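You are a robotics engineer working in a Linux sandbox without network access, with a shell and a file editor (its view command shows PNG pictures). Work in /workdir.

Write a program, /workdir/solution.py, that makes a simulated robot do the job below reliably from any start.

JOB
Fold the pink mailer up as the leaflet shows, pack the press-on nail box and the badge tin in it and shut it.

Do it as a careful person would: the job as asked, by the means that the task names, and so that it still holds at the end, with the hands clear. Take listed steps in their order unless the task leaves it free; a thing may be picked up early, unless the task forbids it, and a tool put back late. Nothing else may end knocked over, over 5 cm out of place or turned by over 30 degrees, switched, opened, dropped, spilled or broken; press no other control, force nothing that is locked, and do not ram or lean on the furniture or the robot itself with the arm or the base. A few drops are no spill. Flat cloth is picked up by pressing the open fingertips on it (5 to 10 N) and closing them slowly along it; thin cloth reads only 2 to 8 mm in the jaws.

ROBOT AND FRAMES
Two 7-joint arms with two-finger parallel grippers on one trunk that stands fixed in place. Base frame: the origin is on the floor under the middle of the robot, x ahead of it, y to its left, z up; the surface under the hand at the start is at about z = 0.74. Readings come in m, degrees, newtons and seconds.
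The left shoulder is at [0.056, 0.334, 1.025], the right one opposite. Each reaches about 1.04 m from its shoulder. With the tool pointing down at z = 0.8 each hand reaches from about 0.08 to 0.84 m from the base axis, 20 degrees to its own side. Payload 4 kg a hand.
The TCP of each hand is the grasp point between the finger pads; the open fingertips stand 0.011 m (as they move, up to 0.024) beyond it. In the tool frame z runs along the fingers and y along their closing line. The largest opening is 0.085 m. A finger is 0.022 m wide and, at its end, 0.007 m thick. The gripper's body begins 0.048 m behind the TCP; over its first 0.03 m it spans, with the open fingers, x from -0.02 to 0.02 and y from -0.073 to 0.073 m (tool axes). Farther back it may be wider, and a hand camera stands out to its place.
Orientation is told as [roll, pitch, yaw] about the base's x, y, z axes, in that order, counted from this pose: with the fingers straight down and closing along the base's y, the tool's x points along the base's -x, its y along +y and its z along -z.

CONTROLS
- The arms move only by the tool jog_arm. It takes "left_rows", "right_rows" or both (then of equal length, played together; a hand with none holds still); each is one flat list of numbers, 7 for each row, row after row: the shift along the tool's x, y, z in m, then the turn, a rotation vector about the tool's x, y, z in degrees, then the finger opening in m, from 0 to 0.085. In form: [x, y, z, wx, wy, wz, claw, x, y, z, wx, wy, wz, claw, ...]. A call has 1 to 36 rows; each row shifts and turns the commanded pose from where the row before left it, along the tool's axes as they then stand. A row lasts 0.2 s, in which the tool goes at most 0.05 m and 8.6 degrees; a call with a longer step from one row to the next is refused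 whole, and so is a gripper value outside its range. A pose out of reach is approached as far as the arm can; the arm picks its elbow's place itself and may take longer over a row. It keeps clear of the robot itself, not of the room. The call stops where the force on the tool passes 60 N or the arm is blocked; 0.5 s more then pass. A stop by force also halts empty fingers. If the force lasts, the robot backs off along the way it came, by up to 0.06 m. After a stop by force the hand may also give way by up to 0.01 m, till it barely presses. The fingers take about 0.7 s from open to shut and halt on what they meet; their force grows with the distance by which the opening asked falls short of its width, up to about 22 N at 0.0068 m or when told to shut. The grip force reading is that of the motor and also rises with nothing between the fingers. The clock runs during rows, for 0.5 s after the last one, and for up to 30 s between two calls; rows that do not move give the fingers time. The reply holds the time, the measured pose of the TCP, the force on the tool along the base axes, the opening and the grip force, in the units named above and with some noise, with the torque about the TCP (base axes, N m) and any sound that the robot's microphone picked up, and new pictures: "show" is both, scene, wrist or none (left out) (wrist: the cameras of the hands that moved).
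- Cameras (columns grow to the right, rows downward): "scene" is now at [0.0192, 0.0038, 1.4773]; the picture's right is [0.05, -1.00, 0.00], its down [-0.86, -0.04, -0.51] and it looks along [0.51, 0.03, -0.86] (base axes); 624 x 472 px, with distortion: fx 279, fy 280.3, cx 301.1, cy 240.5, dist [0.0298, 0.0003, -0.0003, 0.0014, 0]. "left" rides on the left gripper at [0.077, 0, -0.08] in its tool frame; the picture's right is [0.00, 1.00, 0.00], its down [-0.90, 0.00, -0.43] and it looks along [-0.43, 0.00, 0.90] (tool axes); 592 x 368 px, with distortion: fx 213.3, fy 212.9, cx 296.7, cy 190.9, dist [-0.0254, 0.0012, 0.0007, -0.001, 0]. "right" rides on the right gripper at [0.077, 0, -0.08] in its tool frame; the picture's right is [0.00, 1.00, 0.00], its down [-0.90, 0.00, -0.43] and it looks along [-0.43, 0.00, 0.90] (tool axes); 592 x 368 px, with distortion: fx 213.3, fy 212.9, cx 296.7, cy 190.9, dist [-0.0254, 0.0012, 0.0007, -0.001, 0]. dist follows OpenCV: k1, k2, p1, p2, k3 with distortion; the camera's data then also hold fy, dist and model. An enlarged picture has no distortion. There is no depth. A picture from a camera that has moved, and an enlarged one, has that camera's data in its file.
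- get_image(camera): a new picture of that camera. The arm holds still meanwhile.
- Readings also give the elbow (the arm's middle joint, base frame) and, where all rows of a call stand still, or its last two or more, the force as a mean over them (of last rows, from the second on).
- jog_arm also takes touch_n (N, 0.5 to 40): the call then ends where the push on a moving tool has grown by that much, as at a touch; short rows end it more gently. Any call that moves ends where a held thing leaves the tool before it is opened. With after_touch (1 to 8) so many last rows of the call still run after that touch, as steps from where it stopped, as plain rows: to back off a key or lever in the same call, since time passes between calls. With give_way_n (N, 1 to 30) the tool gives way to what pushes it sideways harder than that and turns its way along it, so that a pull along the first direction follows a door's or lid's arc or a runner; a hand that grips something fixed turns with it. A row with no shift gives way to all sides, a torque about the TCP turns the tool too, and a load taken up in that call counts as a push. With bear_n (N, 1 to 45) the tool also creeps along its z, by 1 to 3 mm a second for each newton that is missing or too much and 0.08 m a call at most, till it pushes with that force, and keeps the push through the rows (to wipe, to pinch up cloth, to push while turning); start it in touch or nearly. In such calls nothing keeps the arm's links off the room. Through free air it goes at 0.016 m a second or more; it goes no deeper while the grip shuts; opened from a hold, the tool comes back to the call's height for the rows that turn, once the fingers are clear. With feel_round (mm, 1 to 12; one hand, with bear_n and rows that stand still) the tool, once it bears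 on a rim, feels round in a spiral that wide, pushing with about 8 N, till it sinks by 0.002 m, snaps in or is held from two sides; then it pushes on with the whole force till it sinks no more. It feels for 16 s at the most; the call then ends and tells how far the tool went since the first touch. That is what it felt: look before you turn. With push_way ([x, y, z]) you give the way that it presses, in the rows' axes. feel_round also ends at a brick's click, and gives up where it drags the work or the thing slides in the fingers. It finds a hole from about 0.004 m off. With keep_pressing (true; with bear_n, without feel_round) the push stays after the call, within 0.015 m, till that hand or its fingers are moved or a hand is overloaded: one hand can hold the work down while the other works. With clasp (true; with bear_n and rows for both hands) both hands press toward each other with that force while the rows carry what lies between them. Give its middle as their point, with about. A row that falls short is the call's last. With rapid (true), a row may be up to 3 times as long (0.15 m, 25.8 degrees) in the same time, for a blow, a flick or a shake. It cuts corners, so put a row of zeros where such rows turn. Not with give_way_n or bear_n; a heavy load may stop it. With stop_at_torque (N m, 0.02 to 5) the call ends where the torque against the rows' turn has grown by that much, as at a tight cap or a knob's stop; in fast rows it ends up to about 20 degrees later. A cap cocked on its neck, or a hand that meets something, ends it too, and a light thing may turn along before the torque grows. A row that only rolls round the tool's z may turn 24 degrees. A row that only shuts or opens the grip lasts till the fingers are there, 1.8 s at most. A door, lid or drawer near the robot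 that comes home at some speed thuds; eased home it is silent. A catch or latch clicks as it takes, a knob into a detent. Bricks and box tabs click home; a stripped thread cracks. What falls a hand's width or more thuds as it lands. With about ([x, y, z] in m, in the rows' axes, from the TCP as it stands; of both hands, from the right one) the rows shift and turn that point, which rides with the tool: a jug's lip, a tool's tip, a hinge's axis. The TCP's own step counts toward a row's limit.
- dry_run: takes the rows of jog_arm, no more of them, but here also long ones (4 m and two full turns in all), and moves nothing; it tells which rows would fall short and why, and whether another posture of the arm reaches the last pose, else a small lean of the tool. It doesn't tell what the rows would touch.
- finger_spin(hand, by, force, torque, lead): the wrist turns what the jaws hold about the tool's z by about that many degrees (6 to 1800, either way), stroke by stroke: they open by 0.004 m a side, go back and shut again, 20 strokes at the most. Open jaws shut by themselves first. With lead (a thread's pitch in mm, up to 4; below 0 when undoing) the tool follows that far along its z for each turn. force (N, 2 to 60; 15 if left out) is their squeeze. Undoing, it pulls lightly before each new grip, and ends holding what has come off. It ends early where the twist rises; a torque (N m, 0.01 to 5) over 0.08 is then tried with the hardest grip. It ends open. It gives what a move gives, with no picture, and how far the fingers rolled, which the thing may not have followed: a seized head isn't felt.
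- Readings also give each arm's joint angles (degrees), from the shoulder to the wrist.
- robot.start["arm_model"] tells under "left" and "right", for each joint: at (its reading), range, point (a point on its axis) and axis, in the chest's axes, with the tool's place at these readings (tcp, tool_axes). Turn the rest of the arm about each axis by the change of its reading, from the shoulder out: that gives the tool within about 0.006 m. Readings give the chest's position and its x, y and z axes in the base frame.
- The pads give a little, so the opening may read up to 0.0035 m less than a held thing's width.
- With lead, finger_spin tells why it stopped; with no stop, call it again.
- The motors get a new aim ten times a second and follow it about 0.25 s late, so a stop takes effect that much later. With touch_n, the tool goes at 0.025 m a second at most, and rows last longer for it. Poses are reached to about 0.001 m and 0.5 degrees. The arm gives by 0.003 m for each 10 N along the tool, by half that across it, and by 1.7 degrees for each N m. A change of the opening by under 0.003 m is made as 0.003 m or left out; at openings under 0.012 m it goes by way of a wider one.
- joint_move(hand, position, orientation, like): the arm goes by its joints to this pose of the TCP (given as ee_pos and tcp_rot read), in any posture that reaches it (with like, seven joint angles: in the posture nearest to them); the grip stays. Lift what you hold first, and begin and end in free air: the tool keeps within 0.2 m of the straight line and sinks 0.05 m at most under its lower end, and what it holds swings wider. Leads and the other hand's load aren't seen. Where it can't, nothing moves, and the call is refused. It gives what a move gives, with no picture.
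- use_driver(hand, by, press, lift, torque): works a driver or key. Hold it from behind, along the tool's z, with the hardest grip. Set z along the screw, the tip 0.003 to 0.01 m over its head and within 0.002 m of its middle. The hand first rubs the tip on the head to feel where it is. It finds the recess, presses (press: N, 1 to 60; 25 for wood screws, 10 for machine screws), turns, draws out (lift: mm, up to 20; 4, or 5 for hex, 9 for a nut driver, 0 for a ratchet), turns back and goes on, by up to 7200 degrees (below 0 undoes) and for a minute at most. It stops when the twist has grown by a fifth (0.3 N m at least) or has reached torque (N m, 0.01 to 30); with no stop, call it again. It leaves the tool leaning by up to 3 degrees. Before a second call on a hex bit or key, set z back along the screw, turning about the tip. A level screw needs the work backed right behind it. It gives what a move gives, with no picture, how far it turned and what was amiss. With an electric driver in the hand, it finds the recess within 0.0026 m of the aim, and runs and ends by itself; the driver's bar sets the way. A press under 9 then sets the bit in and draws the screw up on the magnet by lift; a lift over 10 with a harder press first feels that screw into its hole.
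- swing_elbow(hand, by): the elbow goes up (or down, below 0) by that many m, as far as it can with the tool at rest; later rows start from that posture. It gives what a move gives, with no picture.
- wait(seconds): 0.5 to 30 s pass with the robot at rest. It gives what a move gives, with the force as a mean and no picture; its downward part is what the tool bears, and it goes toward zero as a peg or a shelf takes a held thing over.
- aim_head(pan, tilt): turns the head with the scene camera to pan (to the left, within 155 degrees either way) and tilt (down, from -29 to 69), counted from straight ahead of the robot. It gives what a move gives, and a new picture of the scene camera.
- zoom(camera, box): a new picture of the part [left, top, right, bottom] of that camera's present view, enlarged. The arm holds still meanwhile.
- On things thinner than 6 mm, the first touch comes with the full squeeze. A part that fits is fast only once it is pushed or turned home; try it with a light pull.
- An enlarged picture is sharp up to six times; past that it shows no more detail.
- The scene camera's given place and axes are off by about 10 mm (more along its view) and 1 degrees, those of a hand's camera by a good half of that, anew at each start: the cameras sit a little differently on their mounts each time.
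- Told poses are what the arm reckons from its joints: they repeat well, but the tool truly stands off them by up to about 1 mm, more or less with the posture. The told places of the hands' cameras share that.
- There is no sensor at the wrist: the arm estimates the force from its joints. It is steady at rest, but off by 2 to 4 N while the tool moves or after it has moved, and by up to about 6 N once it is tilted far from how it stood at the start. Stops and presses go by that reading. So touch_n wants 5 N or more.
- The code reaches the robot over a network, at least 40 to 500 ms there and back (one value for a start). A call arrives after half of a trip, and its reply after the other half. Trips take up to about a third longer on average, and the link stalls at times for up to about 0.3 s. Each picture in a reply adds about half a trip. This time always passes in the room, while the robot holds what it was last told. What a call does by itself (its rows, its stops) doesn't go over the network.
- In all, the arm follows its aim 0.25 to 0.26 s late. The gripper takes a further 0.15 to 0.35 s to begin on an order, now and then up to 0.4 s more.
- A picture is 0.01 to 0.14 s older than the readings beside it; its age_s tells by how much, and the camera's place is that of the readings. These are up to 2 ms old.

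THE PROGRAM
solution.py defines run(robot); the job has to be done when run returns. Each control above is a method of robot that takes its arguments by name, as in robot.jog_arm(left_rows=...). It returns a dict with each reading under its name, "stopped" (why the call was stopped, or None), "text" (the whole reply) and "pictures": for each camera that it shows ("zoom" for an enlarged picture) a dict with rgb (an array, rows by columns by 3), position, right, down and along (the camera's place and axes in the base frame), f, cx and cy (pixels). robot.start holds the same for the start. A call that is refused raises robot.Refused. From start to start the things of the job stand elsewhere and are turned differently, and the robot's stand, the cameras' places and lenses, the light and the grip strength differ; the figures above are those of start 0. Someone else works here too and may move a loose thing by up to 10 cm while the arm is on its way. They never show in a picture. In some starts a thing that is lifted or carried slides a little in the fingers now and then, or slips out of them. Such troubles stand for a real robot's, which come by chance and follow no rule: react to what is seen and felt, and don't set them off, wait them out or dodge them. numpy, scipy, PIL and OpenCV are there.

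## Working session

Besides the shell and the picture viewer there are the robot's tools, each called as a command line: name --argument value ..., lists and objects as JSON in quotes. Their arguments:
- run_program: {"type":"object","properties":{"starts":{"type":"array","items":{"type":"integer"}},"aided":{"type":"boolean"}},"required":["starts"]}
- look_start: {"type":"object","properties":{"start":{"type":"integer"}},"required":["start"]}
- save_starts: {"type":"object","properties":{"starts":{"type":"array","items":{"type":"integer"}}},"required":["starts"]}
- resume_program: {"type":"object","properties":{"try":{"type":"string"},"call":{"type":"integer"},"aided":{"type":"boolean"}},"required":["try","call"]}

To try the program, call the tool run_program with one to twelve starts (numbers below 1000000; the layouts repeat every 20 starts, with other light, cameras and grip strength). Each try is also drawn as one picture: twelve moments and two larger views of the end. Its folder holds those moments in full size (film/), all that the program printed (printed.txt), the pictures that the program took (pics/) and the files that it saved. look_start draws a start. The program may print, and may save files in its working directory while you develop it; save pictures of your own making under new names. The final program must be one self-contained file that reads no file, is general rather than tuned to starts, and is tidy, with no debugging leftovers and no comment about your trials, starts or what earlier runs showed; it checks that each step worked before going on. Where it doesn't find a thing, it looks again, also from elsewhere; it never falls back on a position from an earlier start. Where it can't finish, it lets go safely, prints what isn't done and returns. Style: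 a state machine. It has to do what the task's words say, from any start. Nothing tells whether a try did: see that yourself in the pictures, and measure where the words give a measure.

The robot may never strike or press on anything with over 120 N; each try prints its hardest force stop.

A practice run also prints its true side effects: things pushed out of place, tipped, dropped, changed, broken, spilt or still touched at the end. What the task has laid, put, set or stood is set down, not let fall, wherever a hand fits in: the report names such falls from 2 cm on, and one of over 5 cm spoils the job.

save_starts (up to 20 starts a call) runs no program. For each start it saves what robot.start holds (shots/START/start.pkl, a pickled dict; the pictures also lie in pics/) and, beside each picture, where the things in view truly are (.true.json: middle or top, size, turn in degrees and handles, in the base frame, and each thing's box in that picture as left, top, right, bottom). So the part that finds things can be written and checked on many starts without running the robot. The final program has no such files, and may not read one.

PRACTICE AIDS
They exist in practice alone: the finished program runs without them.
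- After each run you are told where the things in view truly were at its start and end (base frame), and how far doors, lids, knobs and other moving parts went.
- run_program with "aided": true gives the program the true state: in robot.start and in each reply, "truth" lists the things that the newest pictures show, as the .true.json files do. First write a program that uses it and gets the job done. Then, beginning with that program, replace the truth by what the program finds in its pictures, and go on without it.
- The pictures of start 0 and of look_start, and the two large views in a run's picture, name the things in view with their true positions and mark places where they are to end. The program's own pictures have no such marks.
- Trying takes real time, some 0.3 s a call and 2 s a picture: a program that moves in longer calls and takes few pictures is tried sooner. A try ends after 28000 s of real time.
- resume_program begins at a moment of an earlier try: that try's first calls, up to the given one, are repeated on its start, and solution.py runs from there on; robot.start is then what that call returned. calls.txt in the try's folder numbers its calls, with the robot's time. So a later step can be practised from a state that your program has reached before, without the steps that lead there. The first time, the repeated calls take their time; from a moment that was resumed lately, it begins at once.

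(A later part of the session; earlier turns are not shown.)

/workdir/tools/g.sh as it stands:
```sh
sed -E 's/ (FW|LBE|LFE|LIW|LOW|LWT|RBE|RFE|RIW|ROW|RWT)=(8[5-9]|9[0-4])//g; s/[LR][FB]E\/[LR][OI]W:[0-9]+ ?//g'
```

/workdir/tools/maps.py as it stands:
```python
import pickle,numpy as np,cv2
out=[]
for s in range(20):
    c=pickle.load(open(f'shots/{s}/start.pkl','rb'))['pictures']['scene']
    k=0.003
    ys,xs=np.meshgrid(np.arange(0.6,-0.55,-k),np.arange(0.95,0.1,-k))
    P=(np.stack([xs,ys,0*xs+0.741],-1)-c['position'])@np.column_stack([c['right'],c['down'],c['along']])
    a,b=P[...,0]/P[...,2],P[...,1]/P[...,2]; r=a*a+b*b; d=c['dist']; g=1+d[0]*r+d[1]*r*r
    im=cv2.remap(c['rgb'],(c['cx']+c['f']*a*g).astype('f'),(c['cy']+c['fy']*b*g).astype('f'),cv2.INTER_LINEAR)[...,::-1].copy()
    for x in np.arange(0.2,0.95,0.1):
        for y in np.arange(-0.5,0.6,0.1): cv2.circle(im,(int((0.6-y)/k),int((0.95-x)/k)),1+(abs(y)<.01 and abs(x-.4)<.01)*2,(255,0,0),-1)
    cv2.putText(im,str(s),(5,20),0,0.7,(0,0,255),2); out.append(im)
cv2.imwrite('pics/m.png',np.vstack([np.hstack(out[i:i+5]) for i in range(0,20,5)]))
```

```bash
cd /workdir; ls; ls dev tools sim runs; cat dev/lib.py
```

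```text
dev
pics
runs
shots
sim
solution.py
start0
tools
dev:
e1.py
e10.py
e11.py
e12.py
e13.py
e14.py
e15.py
e16.py
e2.py
e3.py
e4.py
e5.py
e6.py
e7.py
e8.py
e9.py
lib.py
st.py

runs:
002_start0
003_start15
004_start8
005_start8
006_start8
007_start8
008_start8
009_start8
010_start8
011_start8
012_start8
013_start8
014_start8
015_start8
016_start8
017_start8
018_start8
019_start8
020_start8
021_start8
022_start8
023_start8
024_start8
025_start8
026_start8
027_start10
027_start13
027_start15
027_start19
027_start2
027_start28
027_start48
027_start6
028_start8
029_start10
029_start15
029_start2
029_start39

sim:
clr.py
frames.pkl
go.py
kin.py
sim.py

tools:
f.sh
g.sh
geom0.py
grip.py
last.sh
loc.sh
maps.py
marks.json
mont.py
rect.py
true_poses.json
import numpy as np, cv2, pickle
from scipy.spatial.transform import Rotation as Rot
from scipy.optimize import least_squares
import builtins
def print(*a):
    with open('log.txt','a') as f: builtins.print(*a,file=f)
np.set_printoptions(precision=4,suppress=True,linewidth=200)
DOWN=np.diag([-1.,1.,-1.])
def unit(v): v=np.asarray(v,float); return v/np.linalg.norm(v)
def rot(axis,deg): return Rot.from_rotvec(unit(axis)*np.radians(deg)).as_matrix()
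def frame(p=(0,0,0),R=np.eye(3)):
    T=np.eye(4); T[:3,:3]=R; T[:3,3]=p; return T
def axes(z,x):
    z=unit(z); x=np.asarray(x,float); x=unit(x-z*(x@z)); return np.column_stack([x,np.cross(z,x),z])
def tip_len(o): return 0.011+np.sqrt(0.0575**2-(0.037-(0.085-o)/2)**2)-0.044
def rpy(R): return Rot.from_matrix(R@DOWN).as_euler('xyz',degrees=True)
X,Y,Z=np.eye(3)
inv=np.linalg.inv
class Bot:
    def __init__(s,robot):
        s.r=robot; s.last=robot.start; s.M=np.eye(4)
        s.cmd={h:s.meas(h) for h in('left','right')}
        s.o={h:float(np.clip(robot.start[h+'_opening'],0,0.085)) for h in s.cmd}
        for h in s.o:
            if s.o[h]<0.004: s.o[h]=0
        s.T={}; s.note(robot.start)
    def note(s,r):
        if 'left_ee_pos' in r:
            s.last=r
            with open('joints.txt','a') as f: builtins.print(r['t'],*r['left_joint angles'],*r['right_joint angles'],file=f)
        for t in r.get('truth') or []: s.T[t['name'].replace('pink mailer ','')]=dict(t,t=s.last['t'])
        return r
    def meas(s,h): return frame(s.last[h+'_ee_pos'],Rot.from_euler('xyz',s.last[h+'_tcp_rot'],degrees=True).as_matrix()@DOWN)
    def rows(s,h,way,v=0.2,w=40):
        T=s.cmd[h]; o=s.o[h]; out=[]
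        for W in way:
            if np.isscalar(W):
                o=W; out.append(([0]*6+[o],T,o)); continue
            o2=o
            if isinstance(W,tuple): W,o2=W
            W=s.M@W
            dp=W[:3,3]-T[:3,3]; rv=Rot.from_matrix(T[:3,:3].T@W[:3,:3]).as_rotvec(degrees=True)
            n=int(max(1,np.ceil(np.linalg.norm(dp)/(v*0.2)-1e-6),np.ceil(np.linalg.norm(rv)/(w*0.2)-1e-6)))
            for i in range(n):
                oo=o+(o2-o)*(i+1)/n
                row=[*(T[:3,:3].T@dp/n),*(rv/n),oo]
                T=frame(T[:3,3]+dp/n,T[:3,:3]@Rot.from_rotvec(rv/n,degrees=True).as_matrix())
                out.append((row,T,oo))
            o=o2
        return out
    def move(s,v=0.2,w=40,left=None,right=None,**kw):
        import re
        P={h:s.rows(h,way,v,w) for h,way in(('left',left),('right',right)) if way is not None}
        n=max(map(len,P.values()))
        for h in P: P[h]+=[([0]*6+[P[h][-1][2]],*P[h][-1][1:])]*(n-len(P[h]))
        for i in range(0,n,36):
            r=s.note(s.r.jog_arm(**{h+'_rows':[float(x) for q in P[h][i:i+36] for x in q[0]] for h in P},**kw))
            for h in P: _,s.cmd[h],s.o[h]=P[h][i:i+36][-1]
            extra=[l for l in r['text'].split('\n') if not l.startswith(('t:','left_','right_','chest','head','left joints','right joints','stopped'))]
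            extra=[l for l in extra if not l.startswith('stops so')]
            if r['stopped'] or extra: print('   !!',r['stopped'],extra)
            if r['stopped'] or 'out of reach' in r['text']:
                old=dict(s.cmd)
                for h in(s.cmd if r['stopped'] else P): s.cmd[h]=s.meas(h)
                if r['stopped'] and 'left the tool' in r['stopped']:
                    for h in set(s.cmd)-set(P): s.go(h,[inv(s.M)@old[h]],v=0.05); s.st(h,'rehold')
                    k=i+int(re.search(r'row (\d+)',r['stopped'])[1])-1
                    return s.move(v,w,**{h:[(inv(s.M)@q[1],q[2]) for q in P[h][k:]] for h in P},**kw)
                break
        return r
    def go(s,h,way,**kw): return s.move(**{h:way},**kw)
    def jm(s,h,W,like=None):
        W=s.M@W
        kw={'like':[float(a) for a in like]} if like is not None else {}
        s.note(s.r.joint_move(hand=h,position=W[:3,3].tolist(),orientation=rpy(W[:3,:3]).tolist(),**kw)); s.cmd[h]=s.meas(h)
    def here(s,h): return inv(s.M)@s.cmd[h]
    def st(s,h,tag=''):
        m=s.meas(h); L=inv(s.M)@m; o=s.last[h+'_opening']; Rm=s.M[:3,:3].T
        print(f"{tag} t={s.last['t']} {h} tip",np.round((L[:3,3]+L[:3,2]*tip_len(o))*1000,1),'err',np.round(Rm@(m[:3,3]-s.cmd[h][:3,3])*1000,1),np.round(Rm@Rot.from_matrix(m[:3,:3]@s.cmd[h][:3,:3].T).as_rotvec(degrees=True),1),'F',np.round(Rm@s.last[h+'_contact_force'],1),'o',o)
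    def zoom_at(s,p=(0,0.03,0.03),half=0.25,cam='scene'):
        c=s.cam; P=(s.M@[*p,1])[:3]-c['position']; d=P@c['along']
        u=c['cx']+c['f']*(P@c['right'])/d; v=c['cy']+c['f']*(P@c['down'])/d; a=c['f']*half/d
        return s.note(s.r.zoom(camera=cam,box=[int(u-a),int(v-a*.75),int(u+a),int(v+a*.75)]))
    def head(s):
        p=s.M[:3,3]; r=s.note(s.r.aim_head(pan=float(np.degrees(np.arctan2(p[1],p[0]))),tilt=float(np.degrees(np.arctan2(1.477-p[2],np.hypot(p[0],p[1])))))); s.cam=r['pictures']['scene']
    def look(s,tag='',**kw):
        r=s.zoom_at(**kw); s.show(r,tag)
    def show(s,r,tag=''):
        ab=lambda n:''.join(w[0] for w in n.replace('pink mailer ','').split()).upper()
        tr=r.get('truth') or []
        m=[t for t in tr if t['name']=='pink mailer']
        print('LOOK',tag,s.last['t'],' '.join(sorted(f"{ab(t['name'])}={t['now']:.0f}" for t in tr if abs(t.get('now',0))>1.5)),*['|%.0f %.0f %.0f y%.1f t%.0f'%(*(inv(s.M)@[*t['centre'],1])[:3]*1000,t['yaw'],t['tilt']) for t in m])
        if type(s.r).__name__=='Sim': s.r.snap(tag); print('     hits',s.r.say())
def tip(p,R,o=0.,off=(0,0,0)):
    return frame(np.asarray(p,float)-R@(np.array([0,0,tip_len(o)])+off),R)
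POSES= [[0.47366, 0.16138, -1.46145], [0.38953, -0.05818, -1.38321], [0.44496, -0.06879, -1.75786], [0.54366, 0.03646, 1.85815], [0.39904, 0.09442, -1.22012], [0.5105, 0.09114, -0.88785], [0.48295, -0.01328, -1.72497], [0.47351, 0.15977, -1.64499], [0.43042, 0.04389, -1.38677], [0.48027, 0.10489, 0.6057], [0.42998, 0.0208, -1.73096], [0.5346, -0.08961, -2.22926], [0.61038, 0.08403, 1.84783], [0.4509, -0.10596, -1.50722], [0.41539, -0.12026, -1.36386], [0.47519, 0.03215, -1.39182], [0.65477, 0.04363, 1.89343], [0.4926, -0.02657, -1.03806], [0.38556, 0.05298, -0.88804], [0.48867, -0.0802, -1.40579]]
def true_frame(k): p=POSES[k]; return frame([p[0],p[1],0.74],rot(Z,np.degrees(p[2])))

MARKS={' c': [0.0, 2e-05], 'left inner wall c': [-0.18628, 3e-05], 'left inner wall p': [-0.1581, -0.0], 'left inner wall h': [-0.20717, -6e-05], 'left wall top c': [-0.15479, 1e-05], 'left wall top p': [-0.15131, -0.00011], 'left back ear c': [-0.11242, 0.07912], 'left back ear p': [-0.08987, 0.08116], 'left back ear h': [-0.12942, 0.07528], 'left outer wall c': [-0.12252, -8e-05], 'left outer wall p': [-0.09323, -3e-05], 'left lid wing c': [-0.10313, 0.15979], 'left lid wing p': [-0.08197, 0.15779], 'left lid wing h': [-0.12296, 0.16993], 'left front ear c': [-0.11242, -0.07912], 'left front ear p': [-0.08987, -0.08135], 'left front ear h': [-0.12937, -0.07529], 'right front ear c': [0.11242, -0.07912], 'right front ear p': [0.08987, -0.08135], 'right front ear h': [0.12937, -0.07529], 'back wall c': [0.0, 0.08071], 'back wall p': [0.0, 0.05142], 'right inner wall c': [0.18628, 3e-05], 'right inner wall p': [0.1581, -0.0], 'right inner wall h': [0.20717, -6e-05], 'right wall top c': [0.15479, 1e-05], 'right wall top p': [0.15131, -0.00011], 'right outer wall c': [0.12252, -8e-05], 'right outer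 wall p': [0.09323, -3e-05], 'lid c': [0.0, 0.1594], 'lid p': [0.0, 0.10952], 'right back ear c': [0.11242, 0.07912], 'right back ear p': [0.08987, 0.08116], 'right back ear h': [0.12942, 0.07528], 'right lid wing c': [0.10313, 0.15979], 'right lid wing p': [0.08197, 0.15779], 'right lid wing h': [0.12296, 0.16993], 'front wall c': [0.0, -0.08043], 'front wall p': [0.0, -0.05155], 'tuck flap c': [0.0, 0.2347], 'tuck flap p': [0.0, 0.20942], 'tuck flap h': [0.0, 0.25188]}
def relocate(b,r,flat=False):
    P={}
    for t in r['truth']:
        n=t['name'][12:]
        if t['name']=='pink mailer': P[' c']=t['centre']
        elif 'pivot' in t and (flat or n in('front wall','back wall','left outer wall','right outer wall')): P[n+' p']=t['pivot']
    if len(P)<3: print('relocate: too few',list(P)); return
    f=lambda p:np.concatenate([rot(Z,p[2])[:2,:2]@MARKS[k]+p[:2]-v[:2] for k,v in P.items()])
    p=least_squares(f,[*b.M[:2,3],np.degrees(np.arctan2(b.M[1,0],b.M[0,0]))]).x
    b.M=frame([p[0],p[1],0.74],rot(Z,p[2])); print('mailer at',p,len(P))
```

```bash
cd /workdir; cat dev/st.py; echo ------; cat dev/e11.py; echo ------; cat dev/e14.py; echo -----; cat dev/e16.py
```

```text
MM=1e-3
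HAND={-1:'left',1:'right'}
def V(*a): return np.array(a,float)
def tool(lu=0,lv=0,cam=-Y): return axes(-V(np.tan(np.radians(lu)),np.tan(np.radians(lv)),1),cam)
def at(p,R,o=0.):
    """fingertip centre at p (mm), opening o (mm)"""
    return frame(np.asarray(p,float)*MM-R[:,2]*tip_len(o*MM),R),o*MM
def reach(R,n,o=0.): return 11*abs(R[:,0]@n)+(7+o/2)*abs(R[:,1]@n)
def touch(p,n,R,o=0.): return at(p-n*reach(R,n,o),R,o)
def shift(w,d): return frame(np.asarray(d,float)*MM)@w[0],w[1]
def hold(b,s,p,R,o=0.,depth=17,via=()):
    w=touch(V(*p),-Z,R,o)
    b.go(HAND[s],[*via,shift(w,[0,0,70]),shift(w,[0,0,6])]); b.go(HAND[s],[shift(w,[0,0,-depth])],v=0.04); b.st(HAND[s],'hold')
    return shift(w,[0,0,70])
class Flap:
    def __init__(s,hinge,e,r,cam,o=46):
        s.c=V(*hinge,1.4); s.e=e; s.t=np.cross(Z,e); s.r=r; s.R0=axes(-Z,cam); s.o=o
    def pose(s,p,along=0,up=0,yaw=0,roll=0,lean=0):
        Q=rot(Z,yaw)@rot(s.t,lean)@rot(s.e,roll)
        return at(p+s.t*along-Q@(-11*s.e+s.t*along+Z*up),Q@s.R0,s.o)
    def point(s,a,r): return s.c+rot(s.t,-a)@(s.e*r-1.4*Z)
    def prise(s,pre,h):
        D=s.o/2+7; roll=np.degrees(np.arcsin(h/2/D)); E=s.point(0,s.r-pre)
        return [s.pose(E,D,yaw=3),s.pose(E+Z*(h+.5),D,yaw=3,roll=roll),s.pose(E+Z*(h+.5),-D,h,yaw=-3,roll=roll),s.pose(E+Z*(h+1.5),-D,h,yaw=-3),s.pose(E+Z*(h+2),0,h)]
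    def push(s,a,d,lean,pre=0):
        if a+lean<90: return s.pose(s.point(a,s.r-pre),0,d,lean=lean)
        return s.pose(s.point(a,s.r-d),lean=lean)
def lift(b,s,F,pre,h,via=(),pic=None):
    H=HAND[s]; w=F.prise(pre,h); w[0]=shift(w[0],-1.5*Z); out=shift(w[0],F.e*(pre+10))
    b.go(H,[*via,shift(out,[0,0,70]),shift(out,[0,0,6])]); b.go(H,[out,shift(w[0],-F.e*2)],v=0.02); b.st(H,'pre')
    off=((inv(b.M)@b.meas(H))[:3,3]-w[0][0][:3,3])@F.e/MM-pre; F.c=F.c+F.e*off; w=F.prise(pre,h); print('edge off',round(off,1)); b.go(H,[shift(w[0],-1.5*Z)])
    b.go(H,w[1:2],v=0.02,w=15); b.st(H,'A'); pic('A')
    b.go(H,w[2:],v=0.02,w=15); b.st(H,'B'); pic('B')
PARK={s:at(V(s*260,-20,200),tool(s*20)) for s in(-1,1)}
def front(b):
    pic=lambda t:b.look(t,p=(0,-0.02,0.02),half=0.2)
    up=hold(b,1,(0,28,2.8),tool(25,40,-X))
    F=Flap((0,-51.5),-Y,57.8,-Y); lift(b,-1,F,4.3,4,pic=pic)
    b.go('left',[F.push(*q) for q in[(10,4,8,4.5),(16,4,20,4),(25,4,25,3),(35,5,25,2)]],v=0.04,w=20); b.st('left'); pic('35')
    way=[F.push(a,np.interp(a,[35,65],[5,12]),np.interp(a,[65,110],[25,10])) for a in range(45,156,10)]
    b.go('left',way,v=0.06); b.note(b.r.wait(seconds=5)); b.st('left'); pic('145')
    b.go('left',way[:2:-1]+[shift(way[3],[0,-10,0]),shift(way[3],[0,-10,50])]); pic('rel')
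    b.move(left=[PARK[-1]],right=[shift(up,[0,10,0])])
def wait(b,t): b.note(b.r.wait(seconds=t))
def back(b):
    pic=lambda t:b.look(t,p=(0,0.1,0.05),half=0.25)
    up=hold(b,1,(118,-12,2.8),tool(60,0,-X))
    F=Flap((15,51.5),Y,209.8,-Y,o=56); lift(b,-1,F,3.7,20,pic=pic)
    e=lambda a:F.push(a,np.interp(a,[8,30,75,85,100,150],[20,15,12,16,20,22]),0,np.interp(a,[8,20],[2.5,1]))
    for A in(20,50,80):
        b.go('left',[e(a) for a in range(max(10,A-25),A+1,5)],v=0.08); b.st('left'); pic(str(A))
    way=[e(a) for a in range(85,146,5)]
    b.go('left',way,v=0.08); wait(b,2); b.st('left'); pic('145')
    b.go('left',way[::-1]+[shift(way[0],[0,30,10]),shift(way[0],[0,30,50])]); pic('rel')
    F=Flap((0,51.5),Y,58,Y); e=lambda a:F.push(a,12,max(10,120-a))
    w=F.pose(V(0,95,45),lean=42); high=F.pose(V(0,122,205),lean=8); way=[e(a) for a in range(75,156,10)]
    b.go('left',[at(V(0,135,240),tool(0,5,X),46),high,w]); b.go('left',way,v=0.06); wait(b,5); b.st('left'); pic('145')
    b.go('left',way[::-1]+[w,high]); pic('rel')
    b.move(left=[at(V(-200,120,245),tool(-20,0,X)),PARK[-1]],right=[up]); pic('free')
def inhold(b,s):
    return hold(b,s,(s*24,6,2.8),tool(s*10,-11),via=[at(V(s*160,-20,130),tool(s*14,-11)),at(V(s*50,0,110),tool(s*14,-11))])
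def crimp(b,s,P,e,n,R,depth,gap,dwell,pic,r=22,h=22,clear=32,span=60,far=65):
    H=HAND[s]; w=lambda a,c,o=span:at(P+e*a+n*(c-o/2),R,o)
    b.go(H,[w(far,-clear),w(r,-clear)]); b.go(H,[w(r,h),w(-depth,h)],v=0.06); b.st(H); pic('in')
    b.go(H,[w(-depth,gap-1.4,gap)],v=0.02); wait(b,dwell); b.st(H); pic('pinch')
    b.go(H,[w(-depth,h,h+10)],v=0.02); b.go(H,[w(far,h,h+10)],v=0.1); pic('rel')
def earwall(t,a): return 86+np.interp(a,[-25,0,15,60,90,160],[-8,-5,5,3,0,-7])
def eartool(s,t,a):
    if t<0: return tool(s*18,np.interp(a,[30,130],[-12,4]))
    return tool(s*45,np.interp(a,[30,130],[0,-12]),rot(Z,-s*60)@-Y)
def earpose(s,t,a,r=37):
    G=rot(X,t*(earwall(t,a)-90))@rot(Z,-s*t*a); n=G@(-t*Y)
    return touch(V(s*90,t*51.5,1.4)+G@V(s*r,0,0)*[1,1,0]+Z*(10 if t<0 else 14)-1.4*n,n,eartool(s,t,a))
def ears(b,s):
    pic=lambda t:b.look(t,p=(s*0.05,0.0,0.03),half=0.2); H=HAND[s]
    for t in(-1,1):
        way=[earpose(s,t,a) for a in(-38,-10,15,40,60,80,100,120,140,160+t*2)]
        b.go(H,[shift(way[0],[s*50,0,70]),shift(way[0],[s*40,0,10]),way[0]]); b.go(H,way[:6],v=0.06); b.st(H); pic('80')
        b.go(H,way[6:],v=0.06); wait(b,4); b.st(H); pic('pinch')
        out=earpose(s,t,60,40); way=[earpose(s,t,a) for a in(140,120,100,80)]+[out]
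        if s>0:
            if t<0: w=touch(V(78,-51.5,30),Y,tool(18,-12)); way+=[shift(w,[45,0,0]),shift(w,[45,-25,0]),shift(w,[0,-25,0]),w,shift(w,[0,-25,0]),shift(w,[45,-25,0])]
            else: w=touch(V(105,47,115),-Y,eartool(s,t,0)); way+=[shift(w,[70,-40,-60]),shift(w,[70,70,0]),shift(w,[0,70,0]),w,shift(w,[0,40,0]),shift(w,[70,40,0])]
        b.go(H,way+[shift(out,[s*50,0,70])],v=0.1); pic('rel')
def side(b,s):
    pic=lambda t:b.look(t,p=(s*0.08,0.0,0.03),half=0.2); H=HAND[s]
    F=Flap((s*93.2,0),s*X,120.1,-s*X,o=46); lift(b,s,F,4,12,pic=pic)
    e=lambda a,d,lean,pre=0:shift(F.push(a,d,lean,pre),[0,0,0])
    b.go(H,[e(*q) for q in[(12,12,15,2.5),(18,12,30,2),(25,12,40,1),(40,15,45,0),(50,18,45,0)]],v=0.05,w=25); b.st(H); pic('50')
    way=[e(*q) for q in[(60,30,45),(70,70,45),(80,78,45),(93,78,45)]]
    b.go(H,way,v=0.06); wait(b,3); b.st(H); pic('93')
    b.go(H,[e(70,78,45),e(45,78,55),shift(e(45,78,55),[s*60,0,0])],v=0.1); pic('rel')
def rollpose(s,u,z,lean,o):
    """inner finger's inner tip edge at (u,z)"""
    R=tool(s*lean,-8,-Y); return at(V(s*u,-5,z)+R[:,1]*np.sign(R[0,1])*s*o/2,R,o)
def roll(b,s):
    pic=lambda t:b.look(t,p=(s*0.08,0.0,0.03),half=0.15); H=HAND[s]; w=lambda *q:rollpose(s,*q)
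    b.go(H,[w(220,110,20,45),w(195,75,20,45)])
    b.go(H,[w(170,72,20,45),w(140,85,20,45),w(105,100,20,45),w(80,97,20,45),w(62,85,20,45),w(50,62,20,50)],v=0.06); b.st(H); pic('flat')
    b.go(H,[w(48,38,20,51),w(56,24,17,41),w(65,15,12,31)],v=0.04); b.st(H); pic('down')
    b.go(H,[w(76,13,5,19),w(86,14,0,8),w(90,14,0,0),0.,0.],v=0.01); b.st(H); pic('shut')
    r=b.go(H,[0.008,0.008,0.008,w(86,3,0,8)],v=0.02); b.st(H); pic('drag')
    b.go(H,[w(80,8,0,20),0.02,0.02,0.02,w(78,75,0,24),w(88,75,0,0),0.,0.],v=0.08); pic('free')
    b.go(H,[w(88,62,0,0),w(88,47,0,0)],v=0.03); b.st(H); b.go(H,[w(88,100,0,0)]); pic('done')
def leave(b,s,up): b.move(**{HAND[s]:[PARK[s]],HAND[-s]:[up,shift(up,[-s*100,0,40])]})
def carry(b,x):
    w=lambda z,o:at(V(30,-51.5-z*0.14,z),tool(0,-8,-X),o)
    b.go('right',[w(110,30),w(75,30),w(25,30),0.]); b.st('right')
    b.M=frame([x,0,0.74],rot(Z,-90)); b.go('right',[w(25,0)],v=0.08); b.go('right',[w(25,30),0.03,w(110,30)]); b.head(); relocate(b,b.zoom_at())
def ends(b):
    up=inhold(b,1); ears(b,-1); leave(b,-1,up)
    up=inhold(b,-1); ears(b,1); side(b,1); leave(b,1,up)
    up=inhold(b,1); side(b,-1); roll(b,-1)
    leave(b,-1,up); up=inhold(b,-1); roll(b,1); leave(b,1,up); b.go('left',[PARK[-1]]); b.look('done',half=0.2)
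def begin(robot,k):
    b=Bot(robot); b.M=true_frame(k)
    if type(robot).__name__=='Sim': b.M=robot.start['M']@frame([0,0,-0.0014])
    b.move(left=[PARK[-1]],right=[at(V(260,0,200),tool(30,0,Y-X))]); b.head()
    return b
def tophold(b,s):
    return hold(b,s,(s*82.5,-8,60.8),tool(s*55,0,-s*X),o=40,depth=15)
def lidframe(lam): return frame(V(0,51.5,59.4),rot(X,90+lam))
def wingpose(s,a,r=42):
    L=lidframe(np.interp(a,[-10,12,60,90,160],[0,7,4,0,-7])); G=L[:3,:3]@rot(Y,-s*a); n=G@Z
    p=(L@V(s*82,46,0,1))[:3]+G@V(s*r,0,-1.4)
    return touch(p,n,tool(s*18,np.interp(a,[20,130],[8,-20])))
def wing(b,s):
    pic=lambda t:b.look(t,p=(s*0.03,0.03,0.08),half=0.2); H=HAND[s]
    way=[wingpose(s,a) for a in(-25,-5,15,40,60,80,100,120,140,155,170)]
    b.go(H,[shift(way[0],[s*70,-60,70]),shift(way[0],[s*60,0,10]),way[0]]); b.go(H,way[:4],v=0.06); b.st(H); pic('40')
    b.go(H,way[4:7],v=0.06); b.st(H); pic('100')
    b.go(H,way[7:],v=0.06); wait(b,5); b.st(H); pic('pinch')
    out=wingpose(s,65); b.go(H,way[:4:-1]+[out,shift(out,[s*50,0,50])],v=0.1); pic('rel')
def tuckframe(lam,phi): return lidframe(lam)@frame(V(0,99.9,0),rot(X,phi))
def tuck(b,s):
    pic=lambda t:b.look(t,p=(0,0.03,0.1),half=0.2); H=HAND[s]
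    def w(phi,r,o,lam=0):
        T=tuckframe(lam,phi); return at((T@V(0,r,0,1))[:3],T[:3,:3]@axes(V(0,-1,0),-s*X),o)
    b.go(H,[shift(w(0,80,50),[s*150,-50,0]),w(0,80,50),w(0,16,50),w(0,16,4),0.004,0.004]); b.st(H); pic('grip')
    b.go(H,[w(a,16,4,8) for a in range(15,96,10)],v=0.06); wait(b,3); b.st(H); pic('pinch')
    b.go(H,[w(a,16,4,(a-55)/5) for a in range(85,54,-10)]+[w(55,16,30),0.03,w(55,75,30)]); pic('rel')
def shutpose(s,lam,phi,r=36,o=None,lean=0):
    T=tuckframe(lam,phi); B=(T@V(0,r,-1.4,1))[:3]; L=lidframe(lam); n=L[:3,2]; e=rot(X,lean)@Y
    if o is None: o=min(((L[:3,3]-B)@n-1.4)/(n@e),70)
    return at(B+e*o/2,tool(0,-lean,-s*X),o)
def shut(b,s):
    pic=lambda t:b.look(t,p=(0,0.0,0.07),half=0.17); H=HAND[s]; w=lambda *q,**k:shutpose(s,*q,**k)
    b.go(H,[shift(w(0,55,o=50),[0,0,40]),shift(w(0,55,o=50),[0,3,6])])
    b.go(H,[w(10,70,o=50),w(18,88,o=46),w(25,105)],v=0.05); b.st(H); pic('25')
    b.go(H,[w(33,120,lean=5),w(42,126,lean=12),w(52,126,lean=20)],v=0.05); b.st(H); pic('55')
    b.go(H,[w(62,126,34,lean=27),w(70,122,30,lean=27)],v=0.03); b.st(H); pic('68')
    def A(lam,o): R=tool(0,-np.interp(lam,[70,85],[27,-8]),-s*X); return at((lidframe(lam)@V(0,68,-1.4,1))[:3]-R[:,1]*np.sign(R[1,1])*o/2,R,o)
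    b.go(H,[A(72,58),A(80,55),A(85,55),A(88,55)],v=0.03); b.st(H); pic('85')
    b.go(H,[shift(A(90,55),[0,0,-7])],v=0.02); wait(b,2); b.st(H); pic('home')
    b.go(H,[shift(A(90,55),[0,0,60])],v=0.05); pic('rel'); wait(b,5); pic('rel')
def pack(b,s,p,yaw):
    pic=lambda t:b.look(t,p=(0,0.0,0.05),half=0.17); H=HAND[s]; M=b.M
    b.M=frame([p[0],p[1],0.74],rot(Z,yaw)); R=tool(0,-15)
    b.go(H,[at(V(0,0,100),R,85),at(V(0,0,8),R,85),at(V(0,0,8),R,60)]); b.go(H,[at(V(0,0,8),R,51),0.051],v=0.02); b.st(H,'grip'); print(b.last.get(H+'_grasp_force'))
    b.go(H,[at(V(0,0,100),R,51)]); b.M=M; R=tool(-s*10,-15); w=lambda u,v,z,o=51:at(V(s*u,v,z),R,o)
    b.go(H,[w(150,-70,100),w(20,-70,100),w(20,2,85)]); pic('over'); b.go(H,[w(22,2,45),w(36,2,25),w(36,2,15.5)],v=0.05); b.st(H); pic('down')
    b.go(H,[w(36,2,15.5,62),0.062,0.062,w(32,2,40,62),w(20,-10,90,62),w(20,-70,110,62),PARK[s]]); pic('rel')
def lid(b):
    for s in(-1,1):
        R=tool(s*10,-14); via=[at(V(s*160,-60,130),R),at(V(s*30,-50,100),R)]
        up=hold(b,s,(s*24,-5,2.8),R,via=via); wing(b,-s); b.move(**{HAND[-s]:[PARK[-s]],HAND[s]:[up,*via[::-1],PARK[s]]})
    relocate(b,b.zoom_at())
    pack(b,-1,(0.503,0.353),23-90); pack(b,1,(0.524,-0.273),-90-40); relocate(b,b.zoom_at())
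    close(b)
def close(b):
    w=touch(V(-30,53.4,25),-Y,tool(-55,25)); via=[shift(w,[-140,-20,80]),shift(w,[-100,25,40]),shift(w,[0,20,0])]
    b.go('left',via); b.go('left',[w],v=0.04)
    tuck(b,1); shut(b,1); b.move(right=[PARK[1]],left=via[::-1]+[PARK[-1]]); b.look('done',half=0.15)
------
SIM=dict(pose=(0.3473,0.0028,np.radians(-88.172)))
def run(robot):
    b=Bot(robot)
    if type(robot).__name__=='Sim':
        b.move(left=[(frame([0.4,0.3,0.95],DOWN),0.)],right=[frame([0.45,-0.1,0.9],rot(Z,-90)@DOWN)])
    b.M=frame([0.3473,0.0028,0.74],rot(Z,-88.172)); b.head(); front(b); back(b); carry(b,0.45); ends(b)
------
SIM=dict(pose=(0.449,0.002,np.radians(-90)),click='LR',folds=dict(FW=89,BW=89,**{a+b:90 for a in'LR' for b in('FE','BE','OW','WT','IW')}))
def run(robot):
    b=Bot(robot); b.M=frame([0.449,0.002,0.74],rot(Z,-90))
    if type(robot).__name__=='Sim': b.move(left=[PARK[-1]],right=[PARK[1]])
    b.head(); relocate(b,b.zoom_at()); lid(b)
-----
def run(robot):
    b=Bot(robot); t=b.T['pink mailer']; b.M=frame([*t['centre'][:2],0.74],rot(Z,t['yaw']))
    b.move(left=[PARK[-1]],right=[PARK[1]]); b.head(); relocate(b,b.zoom_at(),True)
    def drag(tag,W,D,depth,v=0.06):
        W={HAND[s]:w for s,w in W.items()}; M0=b.M
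        b.move(**{h:[shift(w,[0,0,50]),shift(w,[0,0,5])] for h,w in W.items()}); b.move(v=0.04,**{h:[shift(w,[0,0,-depth])] for h,w in W.items()})
        way=[frame(V(D[0],D[1],0)*MM*f,rot(Z,D[2]*f)) for f in np.linspace(0,1,13)[1:]]
        b.move(v=0.2,**{h:[(T@shift(w,[0,0,-depth])[0],w[1]) for T in way] for h,w in W.items()})
        for h in W: b.st(h)
        b.move(**{h:[shift(w,[0,0,50])] for h,w in W.items()}); relocate(b,b.zoom_at(),True); L=inv(M0)@b.M
        print('DRAG',tag,D,'->',np.round(L[:2,3]/MM,1),round(np.degrees(np.arctan2(L[1,0],L[0,0])),1))
    one={1:at(V(0,0,2.8),tool())}
    drag('one4',one,(0,-40,0),4); drag('one8',one,(0,-30,0),8)
    two={s:touch(V(s*122,0,2.8),-Z,tool(s*15)) for s in(-1,1)}
    drag('two4',two,(0,0,20),4); drag('two8',two,(0,0,-20),8)
    drag('ow',{1:at(V(122,0,2.8),tool(0,0,-X),85)},(0,0,-15),5)
```

```bash
cd /workdir; python tools/maps.py; cat sim/kin.py; cat runs/026_start8/log.txt | sh tools/g.sh | grep -v "^ t=" | cut -c1-170 | head -120
```

```text
import numpy as np, pickle
from scipy.spatial.transform import Rotation as Rot
def rod(a,t):
    K=np.array([[0,-a[2],a[1]],[a[2],0,-a[0]],[-a[1],a[0],0]]); return np.eye(3)+np.sin(t)*K+(1-np.cos(t))*K@K
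class Arm:
    def __init__(s,start,h):
        m=start['arm_model'][h]; c=np.array(start['chest position'])
        s.at=np.radians(m['at']); s.lim=np.radians(m['range']); s.P=np.array(m['point'])+c
        s.A=np.array(m['axis']); s.A/=np.linalg.norm(s.A,axis=1)[:,None]
        s.T0=np.eye(4); s.T0[:3,:3]=Rot.from_matrix(np.array(m['tool_axes']).T).as_matrix(); s.T0[:3,3]=m['tcp']+c
        s.q=s.at.copy(); s.bias=0.
    def fk(s,q):
        R=np.eye(3); t=np.zeros(3); P=[];A=[]
        for i in range(7):
            P.append(R@s.P[i]+t); A.append(R@s.A[i]); r=rod(s.A[i],q[i]-s.at[i]); t=t+R@(s.P[i]-r@s.P[i]); R=R@r
        T=np.eye(4); T[:3,:3]=R; T[:3,3]=t
        return T@s.T0,np.array(P),np.array(A)
    def ik(s,W,it=8):
        q=s.q.copy()
        for k in range(it):
            T,P,A=s.fk(q); e=np.r_[W[:3,3]-T[:3,3],Rot.from_matrix(W[:3,:3]@T[:3,:3].T).as_rotvec()]
            if np.abs(e).max()<2e-4: break
            J=np.r_[np.cross(A,T[:3,3]-P).T,A.T]
            dq=J.T@np.linalg.solve(J@J.T+1e-4*np.eye(6),e)
            bad=(q+dq<s.lim[:,0])|(q+dq>s.lim[:,1])
            if bad.any():
                J[:,bad]=0; dq=J.T@np.linalg.solve(J@J.T+1e-3*np.eye(6),e)
            dq*=min(1,0.15/np.abs(dq).max()); q=np.clip(q+dq,*s.lim.T)
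        s.q=q; s.T,s.pts,_=s.fk(q)
        return np.linalg.norm(W[:3,3]-s.T[:3,3]),np.degrees(Rot.from_matrix(W[:3,:3]@s.T[:3,:3].T).magnitude())
hold t=22.2 right tip [ 0.  27.6  6.6] err [ 0.  -0.2 13.3] [-0.5  0.2  0.3] F [ 7.6 -1.5 26.2] o 0.0
pre t=28.5 left tip [   1.1 -119.6   -0.7] err [ 0.5 -3.9  0.7] [-0.4 -0.  -0.7] F [-0.6 -9.8  2.6] o 0.0464
edge off -2.4
A t=30.9 left tip [   1.2 -119.3    2. ] err [ 0.6 -3.9 -0.5] [-0.4  0.1 -0.8] F [ 0.5 -9.5 -0.4] o 0.0464
LOOK A 30.9 FW=4 |-0 2 1 y-88.0 t0
B t=33.3 left tip [  -0.6 -116.8    1.3] err [-0.5 -3.1 -0.8] [-0.2  0.1 -0.1] F [ -1.2 -10.2  -0.5] o 0.0464
LOOK B 33.3 FW=6 |-1 3 1 y-88.0 t0
LOOK 35 36.8 FW=32 |-1 4 2 y-88.0 t0
LOOK 145 46.5 FW=148 LFE=-32 RFE=-32 |-1 4 1 y-88.0 t0
LOOK rel 51.2 LFE=-14 RFE=-14 |-1 4 1 y-88.0 t0
hold t=62.4 right tip [117.9 -12.6  11.6] err [ 0.3 -0.5 15.7] [0.4 1.8 0.5] F [ 6.7  6.3 39.6] o 0.0
pre t=68.7 left tip [ 11.4 274.3  -0.1] err [-2.9  5.6  1.4] [ 0.8  0.  -0.2] F [-1.6  8.6  1.2] o 0.056
edge off -0.1
A t=71.8 left tip [ 11.4 272.9  11. ] err [-1.6  2.6  0.5] [ 0.1 -0.1 -0.2] F [-1.4  2.6  0.8] o 0.056
LOOK A 71.8 BW=3 L=3 RFE=-14 |-1 1 2 y-87.0 t0
B t=75.1 left tip [ 14.  271.2   3.1] err [-0.9  2.7  1.2] [0.1 0.1 0.2] F [-0.8  1.8  0.8] o 0.0556
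LOOK B 75.1 BW=3 L=3 RFE=-14 |-2 -0 2 y-87.0 t0
LOOK 20 77.5 BW=12 L=10 RFE=-14 TF=3 |-2 -0 2 y-87.0 t1
LOOK 50 81.3 BW=39 L=13 RFE=-14 TF=4 |-2 -0 2 y-87.0 t0
LOOK 80 85.2 BW=70 L=12 RFE=-14 TF=4 |-2 -0 2 y-87.0 t0
LOOK 145 94.7 BW=136 L=12 LFE=-14 RBE=-2 RFE=-14 TF=3 |-2 -0 2 y-87.0 t0
LOOK rel 99.1 BW=76 LFE=-14 RFE=-14 |-2 -0 2 y-87.0 t0
LOOK 145 116.0 BW=146 LBE=-22 RBE=-22 RFE=-14 |-2 -1 1 y-87.0 t0
LOOK rel 121.7 BW=85 LBE=-8 RBE=-8 RFE=-14 |-2 -1 2 y-87.0 t0
LOOK free 128.7 BW=85 RBE=-8 RFE=-14 |-1 -0 1 y-87.0 t0
mailer at [  0.4492   0.0004 -89.87  ] 5
hold t=147.2 right tip [23.8  6.3  3.9] err [-0.1  0.4 14.8] [-0.1  0.2  0.1] F [ 7.4 -6.3 30.7] o 0.0
LOOK 80 153.3 BW=83 LBE=-8 LFE=82 RBE=-8 RFE=-14 |0 -0 1 y-90.0 t0
LOOK pinch 161.0 BW=83 FW=81 LBE=-8 LFE=154 RBE=-8 RFE=-14 |-1 -0 1 y-90.0 t0
LOOK rel 164.4 BW=83 FW=81 RBE=-8 RFE=-14 |-1 -0 1 y-90.0 t0
LOOK 80 172.1 BW=88 FW=81 LBE=79 RBE=-8 RFE=-14 |-1 1 1 y-90.0 t0
LOOK pinch 179.8 BW=76 FW=81 LBE=155 RBE=-8 RFE=-14 |-1 1 1 y-90.0 t0
LOOK rel 183.2 BW=76 FW=81 RBE=-8 RFE=-14 |-1 1 1 y-90.0 t0
hold t=191.4 left tip [-24.    7.7   4.1] err [-0.1  1.5 15. ] [ 0.4 -0.2 -0.2] F [-6.4 -4.9 26.9] o 0.0
LOOK 80 196.9 BW=76 RBE=-8 RFE=82 |0 -0 1 y-90.0 t0
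LOOK pinch 204.9 BW=76 FW=80 RBE=-8 RFE=155 |0 -0 1 y-90.0 t0
LOOK rel 211.3 BW=76 |0 -0 1 y-90.0 t0
LOOK 80 218.2 BW=87 RBE=80 |0 -0 1 y-90.0 t0
LOOK pinch 226.7 BW=77 RBE=154 |0 -0 1 y-90.0 t0
LOOK rel 235.9 BW=86 |0 -0 1 y-90.0 t0
pre t=241.4 right tip [226.7   0.6  -0.1] err [6.6 0.  1.3] [-0.2 -0.5 -0.8] F [13.6 -1.8  5.4] o 0.0464
edge off 0.6
A t=244.2 right tip [226.3   1.3   6.2] err [ 3.8  0.2 -0.3] [-0.3  0.1 -0.4] F [ 6.7 -0.5  1.5] o 0.0464
LOOK A 244.2 BW=86 RIW=4 ROW=2 RWT=4 |0 1 1 y-90.0 t0
B t=247.1 right tip [224.6  -0.8   1.6] err [ 3.7 -0.6 -0.5] [-0.4 -0.1 -0.1] F [ 7.6 -0.5  0.8] o 0.0464
LOOK B 247.1 BW=86 RIW=6 RWT=6 |0 1 1 y-90.0 t0
LOOK 50 251.2 BW=86 RIW=7 ROW=44 RWT=8 |0 1 1 y-90.0 t0
LOOK 93 258.1 BW=86 |0 1 1 y-90.0 t0
LOOK rel 260.7 BW=86 ROW=49 |0 1 1 y-90.0 t0
hold t=269.4 right tip [23.5  7.3  4. ] err [-0.3  1.4 14.9] [-0.1  0.3  0.2] F [ 6.8 -5.6 29.4] o 0.0
pre t=275.1 left tip [-226.2    0.3    0.4] err [-6.1  1.   1.9] [-0.2  0.5 -0.3] F [-9.9 -0.2  4.3] o 0.046
edge off 0.1
A t=277.8 left tip [-225.2   -0.1    7.9] err [-3.   1.1  1.4] [ 0.1  0.4 -0.5] F [-5.6 -1.   0.9] o 0.046
LOOK A 277.8 BW=86 LIW=3 LOW=2 LWT=4 ROW=49 |0 -0 1 y-90.0 t0
B t=280.6 left tip [-224.     1.4    3.5] err [-3.6  1.3  1.5] [0.3 0.1 0.1] F [-7.8  0.4  2. ] o 0.046
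LOOK B 280.6 BW=86 LIW=4 LOW=3 LWT=4 ROW=49 |0 -0 1 y-90.0 t0
LOOK 50 284.8 BW=86 LIW=8 LOW=44 LWT=9 ROW=49 |0 -0 1 y-90.0 t0
LOOK 93 291.7 BW=86 ROW=49 |0 -0 1 y-90.0 t0
LOOK rel 294.5 BW=86 LOW=49 ROW=49 |0 -0 1 y-90.0 t0
LOOK flat 303.5 BW=86 LIW=12 LWT=76 ROW=49 |0 -0 1 y-90.0 t0
   !! stopped in row 7 (left hand): the held thing left the tool; the commanded pose is now the measured one []
rehold t=308.5 right tip [23.3  7.5  3.8] err [-0.4  1.4 14.7] [0.3 0.5 0.3] F [ 7.6 -5.2 33. ] o 0.0
LOOK down 309.5 BW=86 LIW=54 LWT=98 ROW=49 |-1 -0 1 y-90.0 t0
LOOK shut 312.9 BW=86 LIW=108 LWT=72 ROW=49 |-1 -0 1 y-90.0 t0
   !! None ['heard: click']
LOOK drag 316.4 BW=88 LIW=100 LWT=81 ROW=49 |-1 -0 1 y-90.0 t0
LOOK free 320.2 BW=88 LIW=98 LWT=81 ROW=49 |-1 -0 1 y-90.0 t0
LOOK done 324.1 BW=88 ROW=49 |-4 1 1 y-90.0 t0
hold t=331.5 left tip [-23.1   6.    4. ] err [ 0.8 -0.  14.9] [ 0.  -0.2 -0.2] F [-9.  -6.6 32.9] o 0.0
LOOK flat 338.0 BW=88 RIW=10 RWT=80 |-3 -0 1 y-90.0 t0
LOOK down 340.9 BW=88 RIW=57 RWT=99 |-3 -0 1 y-90.0 t0
LOOK shut 343.9 BW=88 RIW=109 RWT=71 |-1 -0 1 y-90.0 t0
   !! None ['heard: click']
LOOK drag 347.0 BW=89 RIW=100 RWT=81 |-1 -0 1 y-90.0 t0
LOOK free 350.8 BW=89 RIW=98 RWT=81 |-1 1 1 y-90.0 t0
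LOOK done 355.1 BW=89 |-1 1 1 y-90.0 t0
LOOK done 359.7 |-2 -0 1 y-90.0 t0
```

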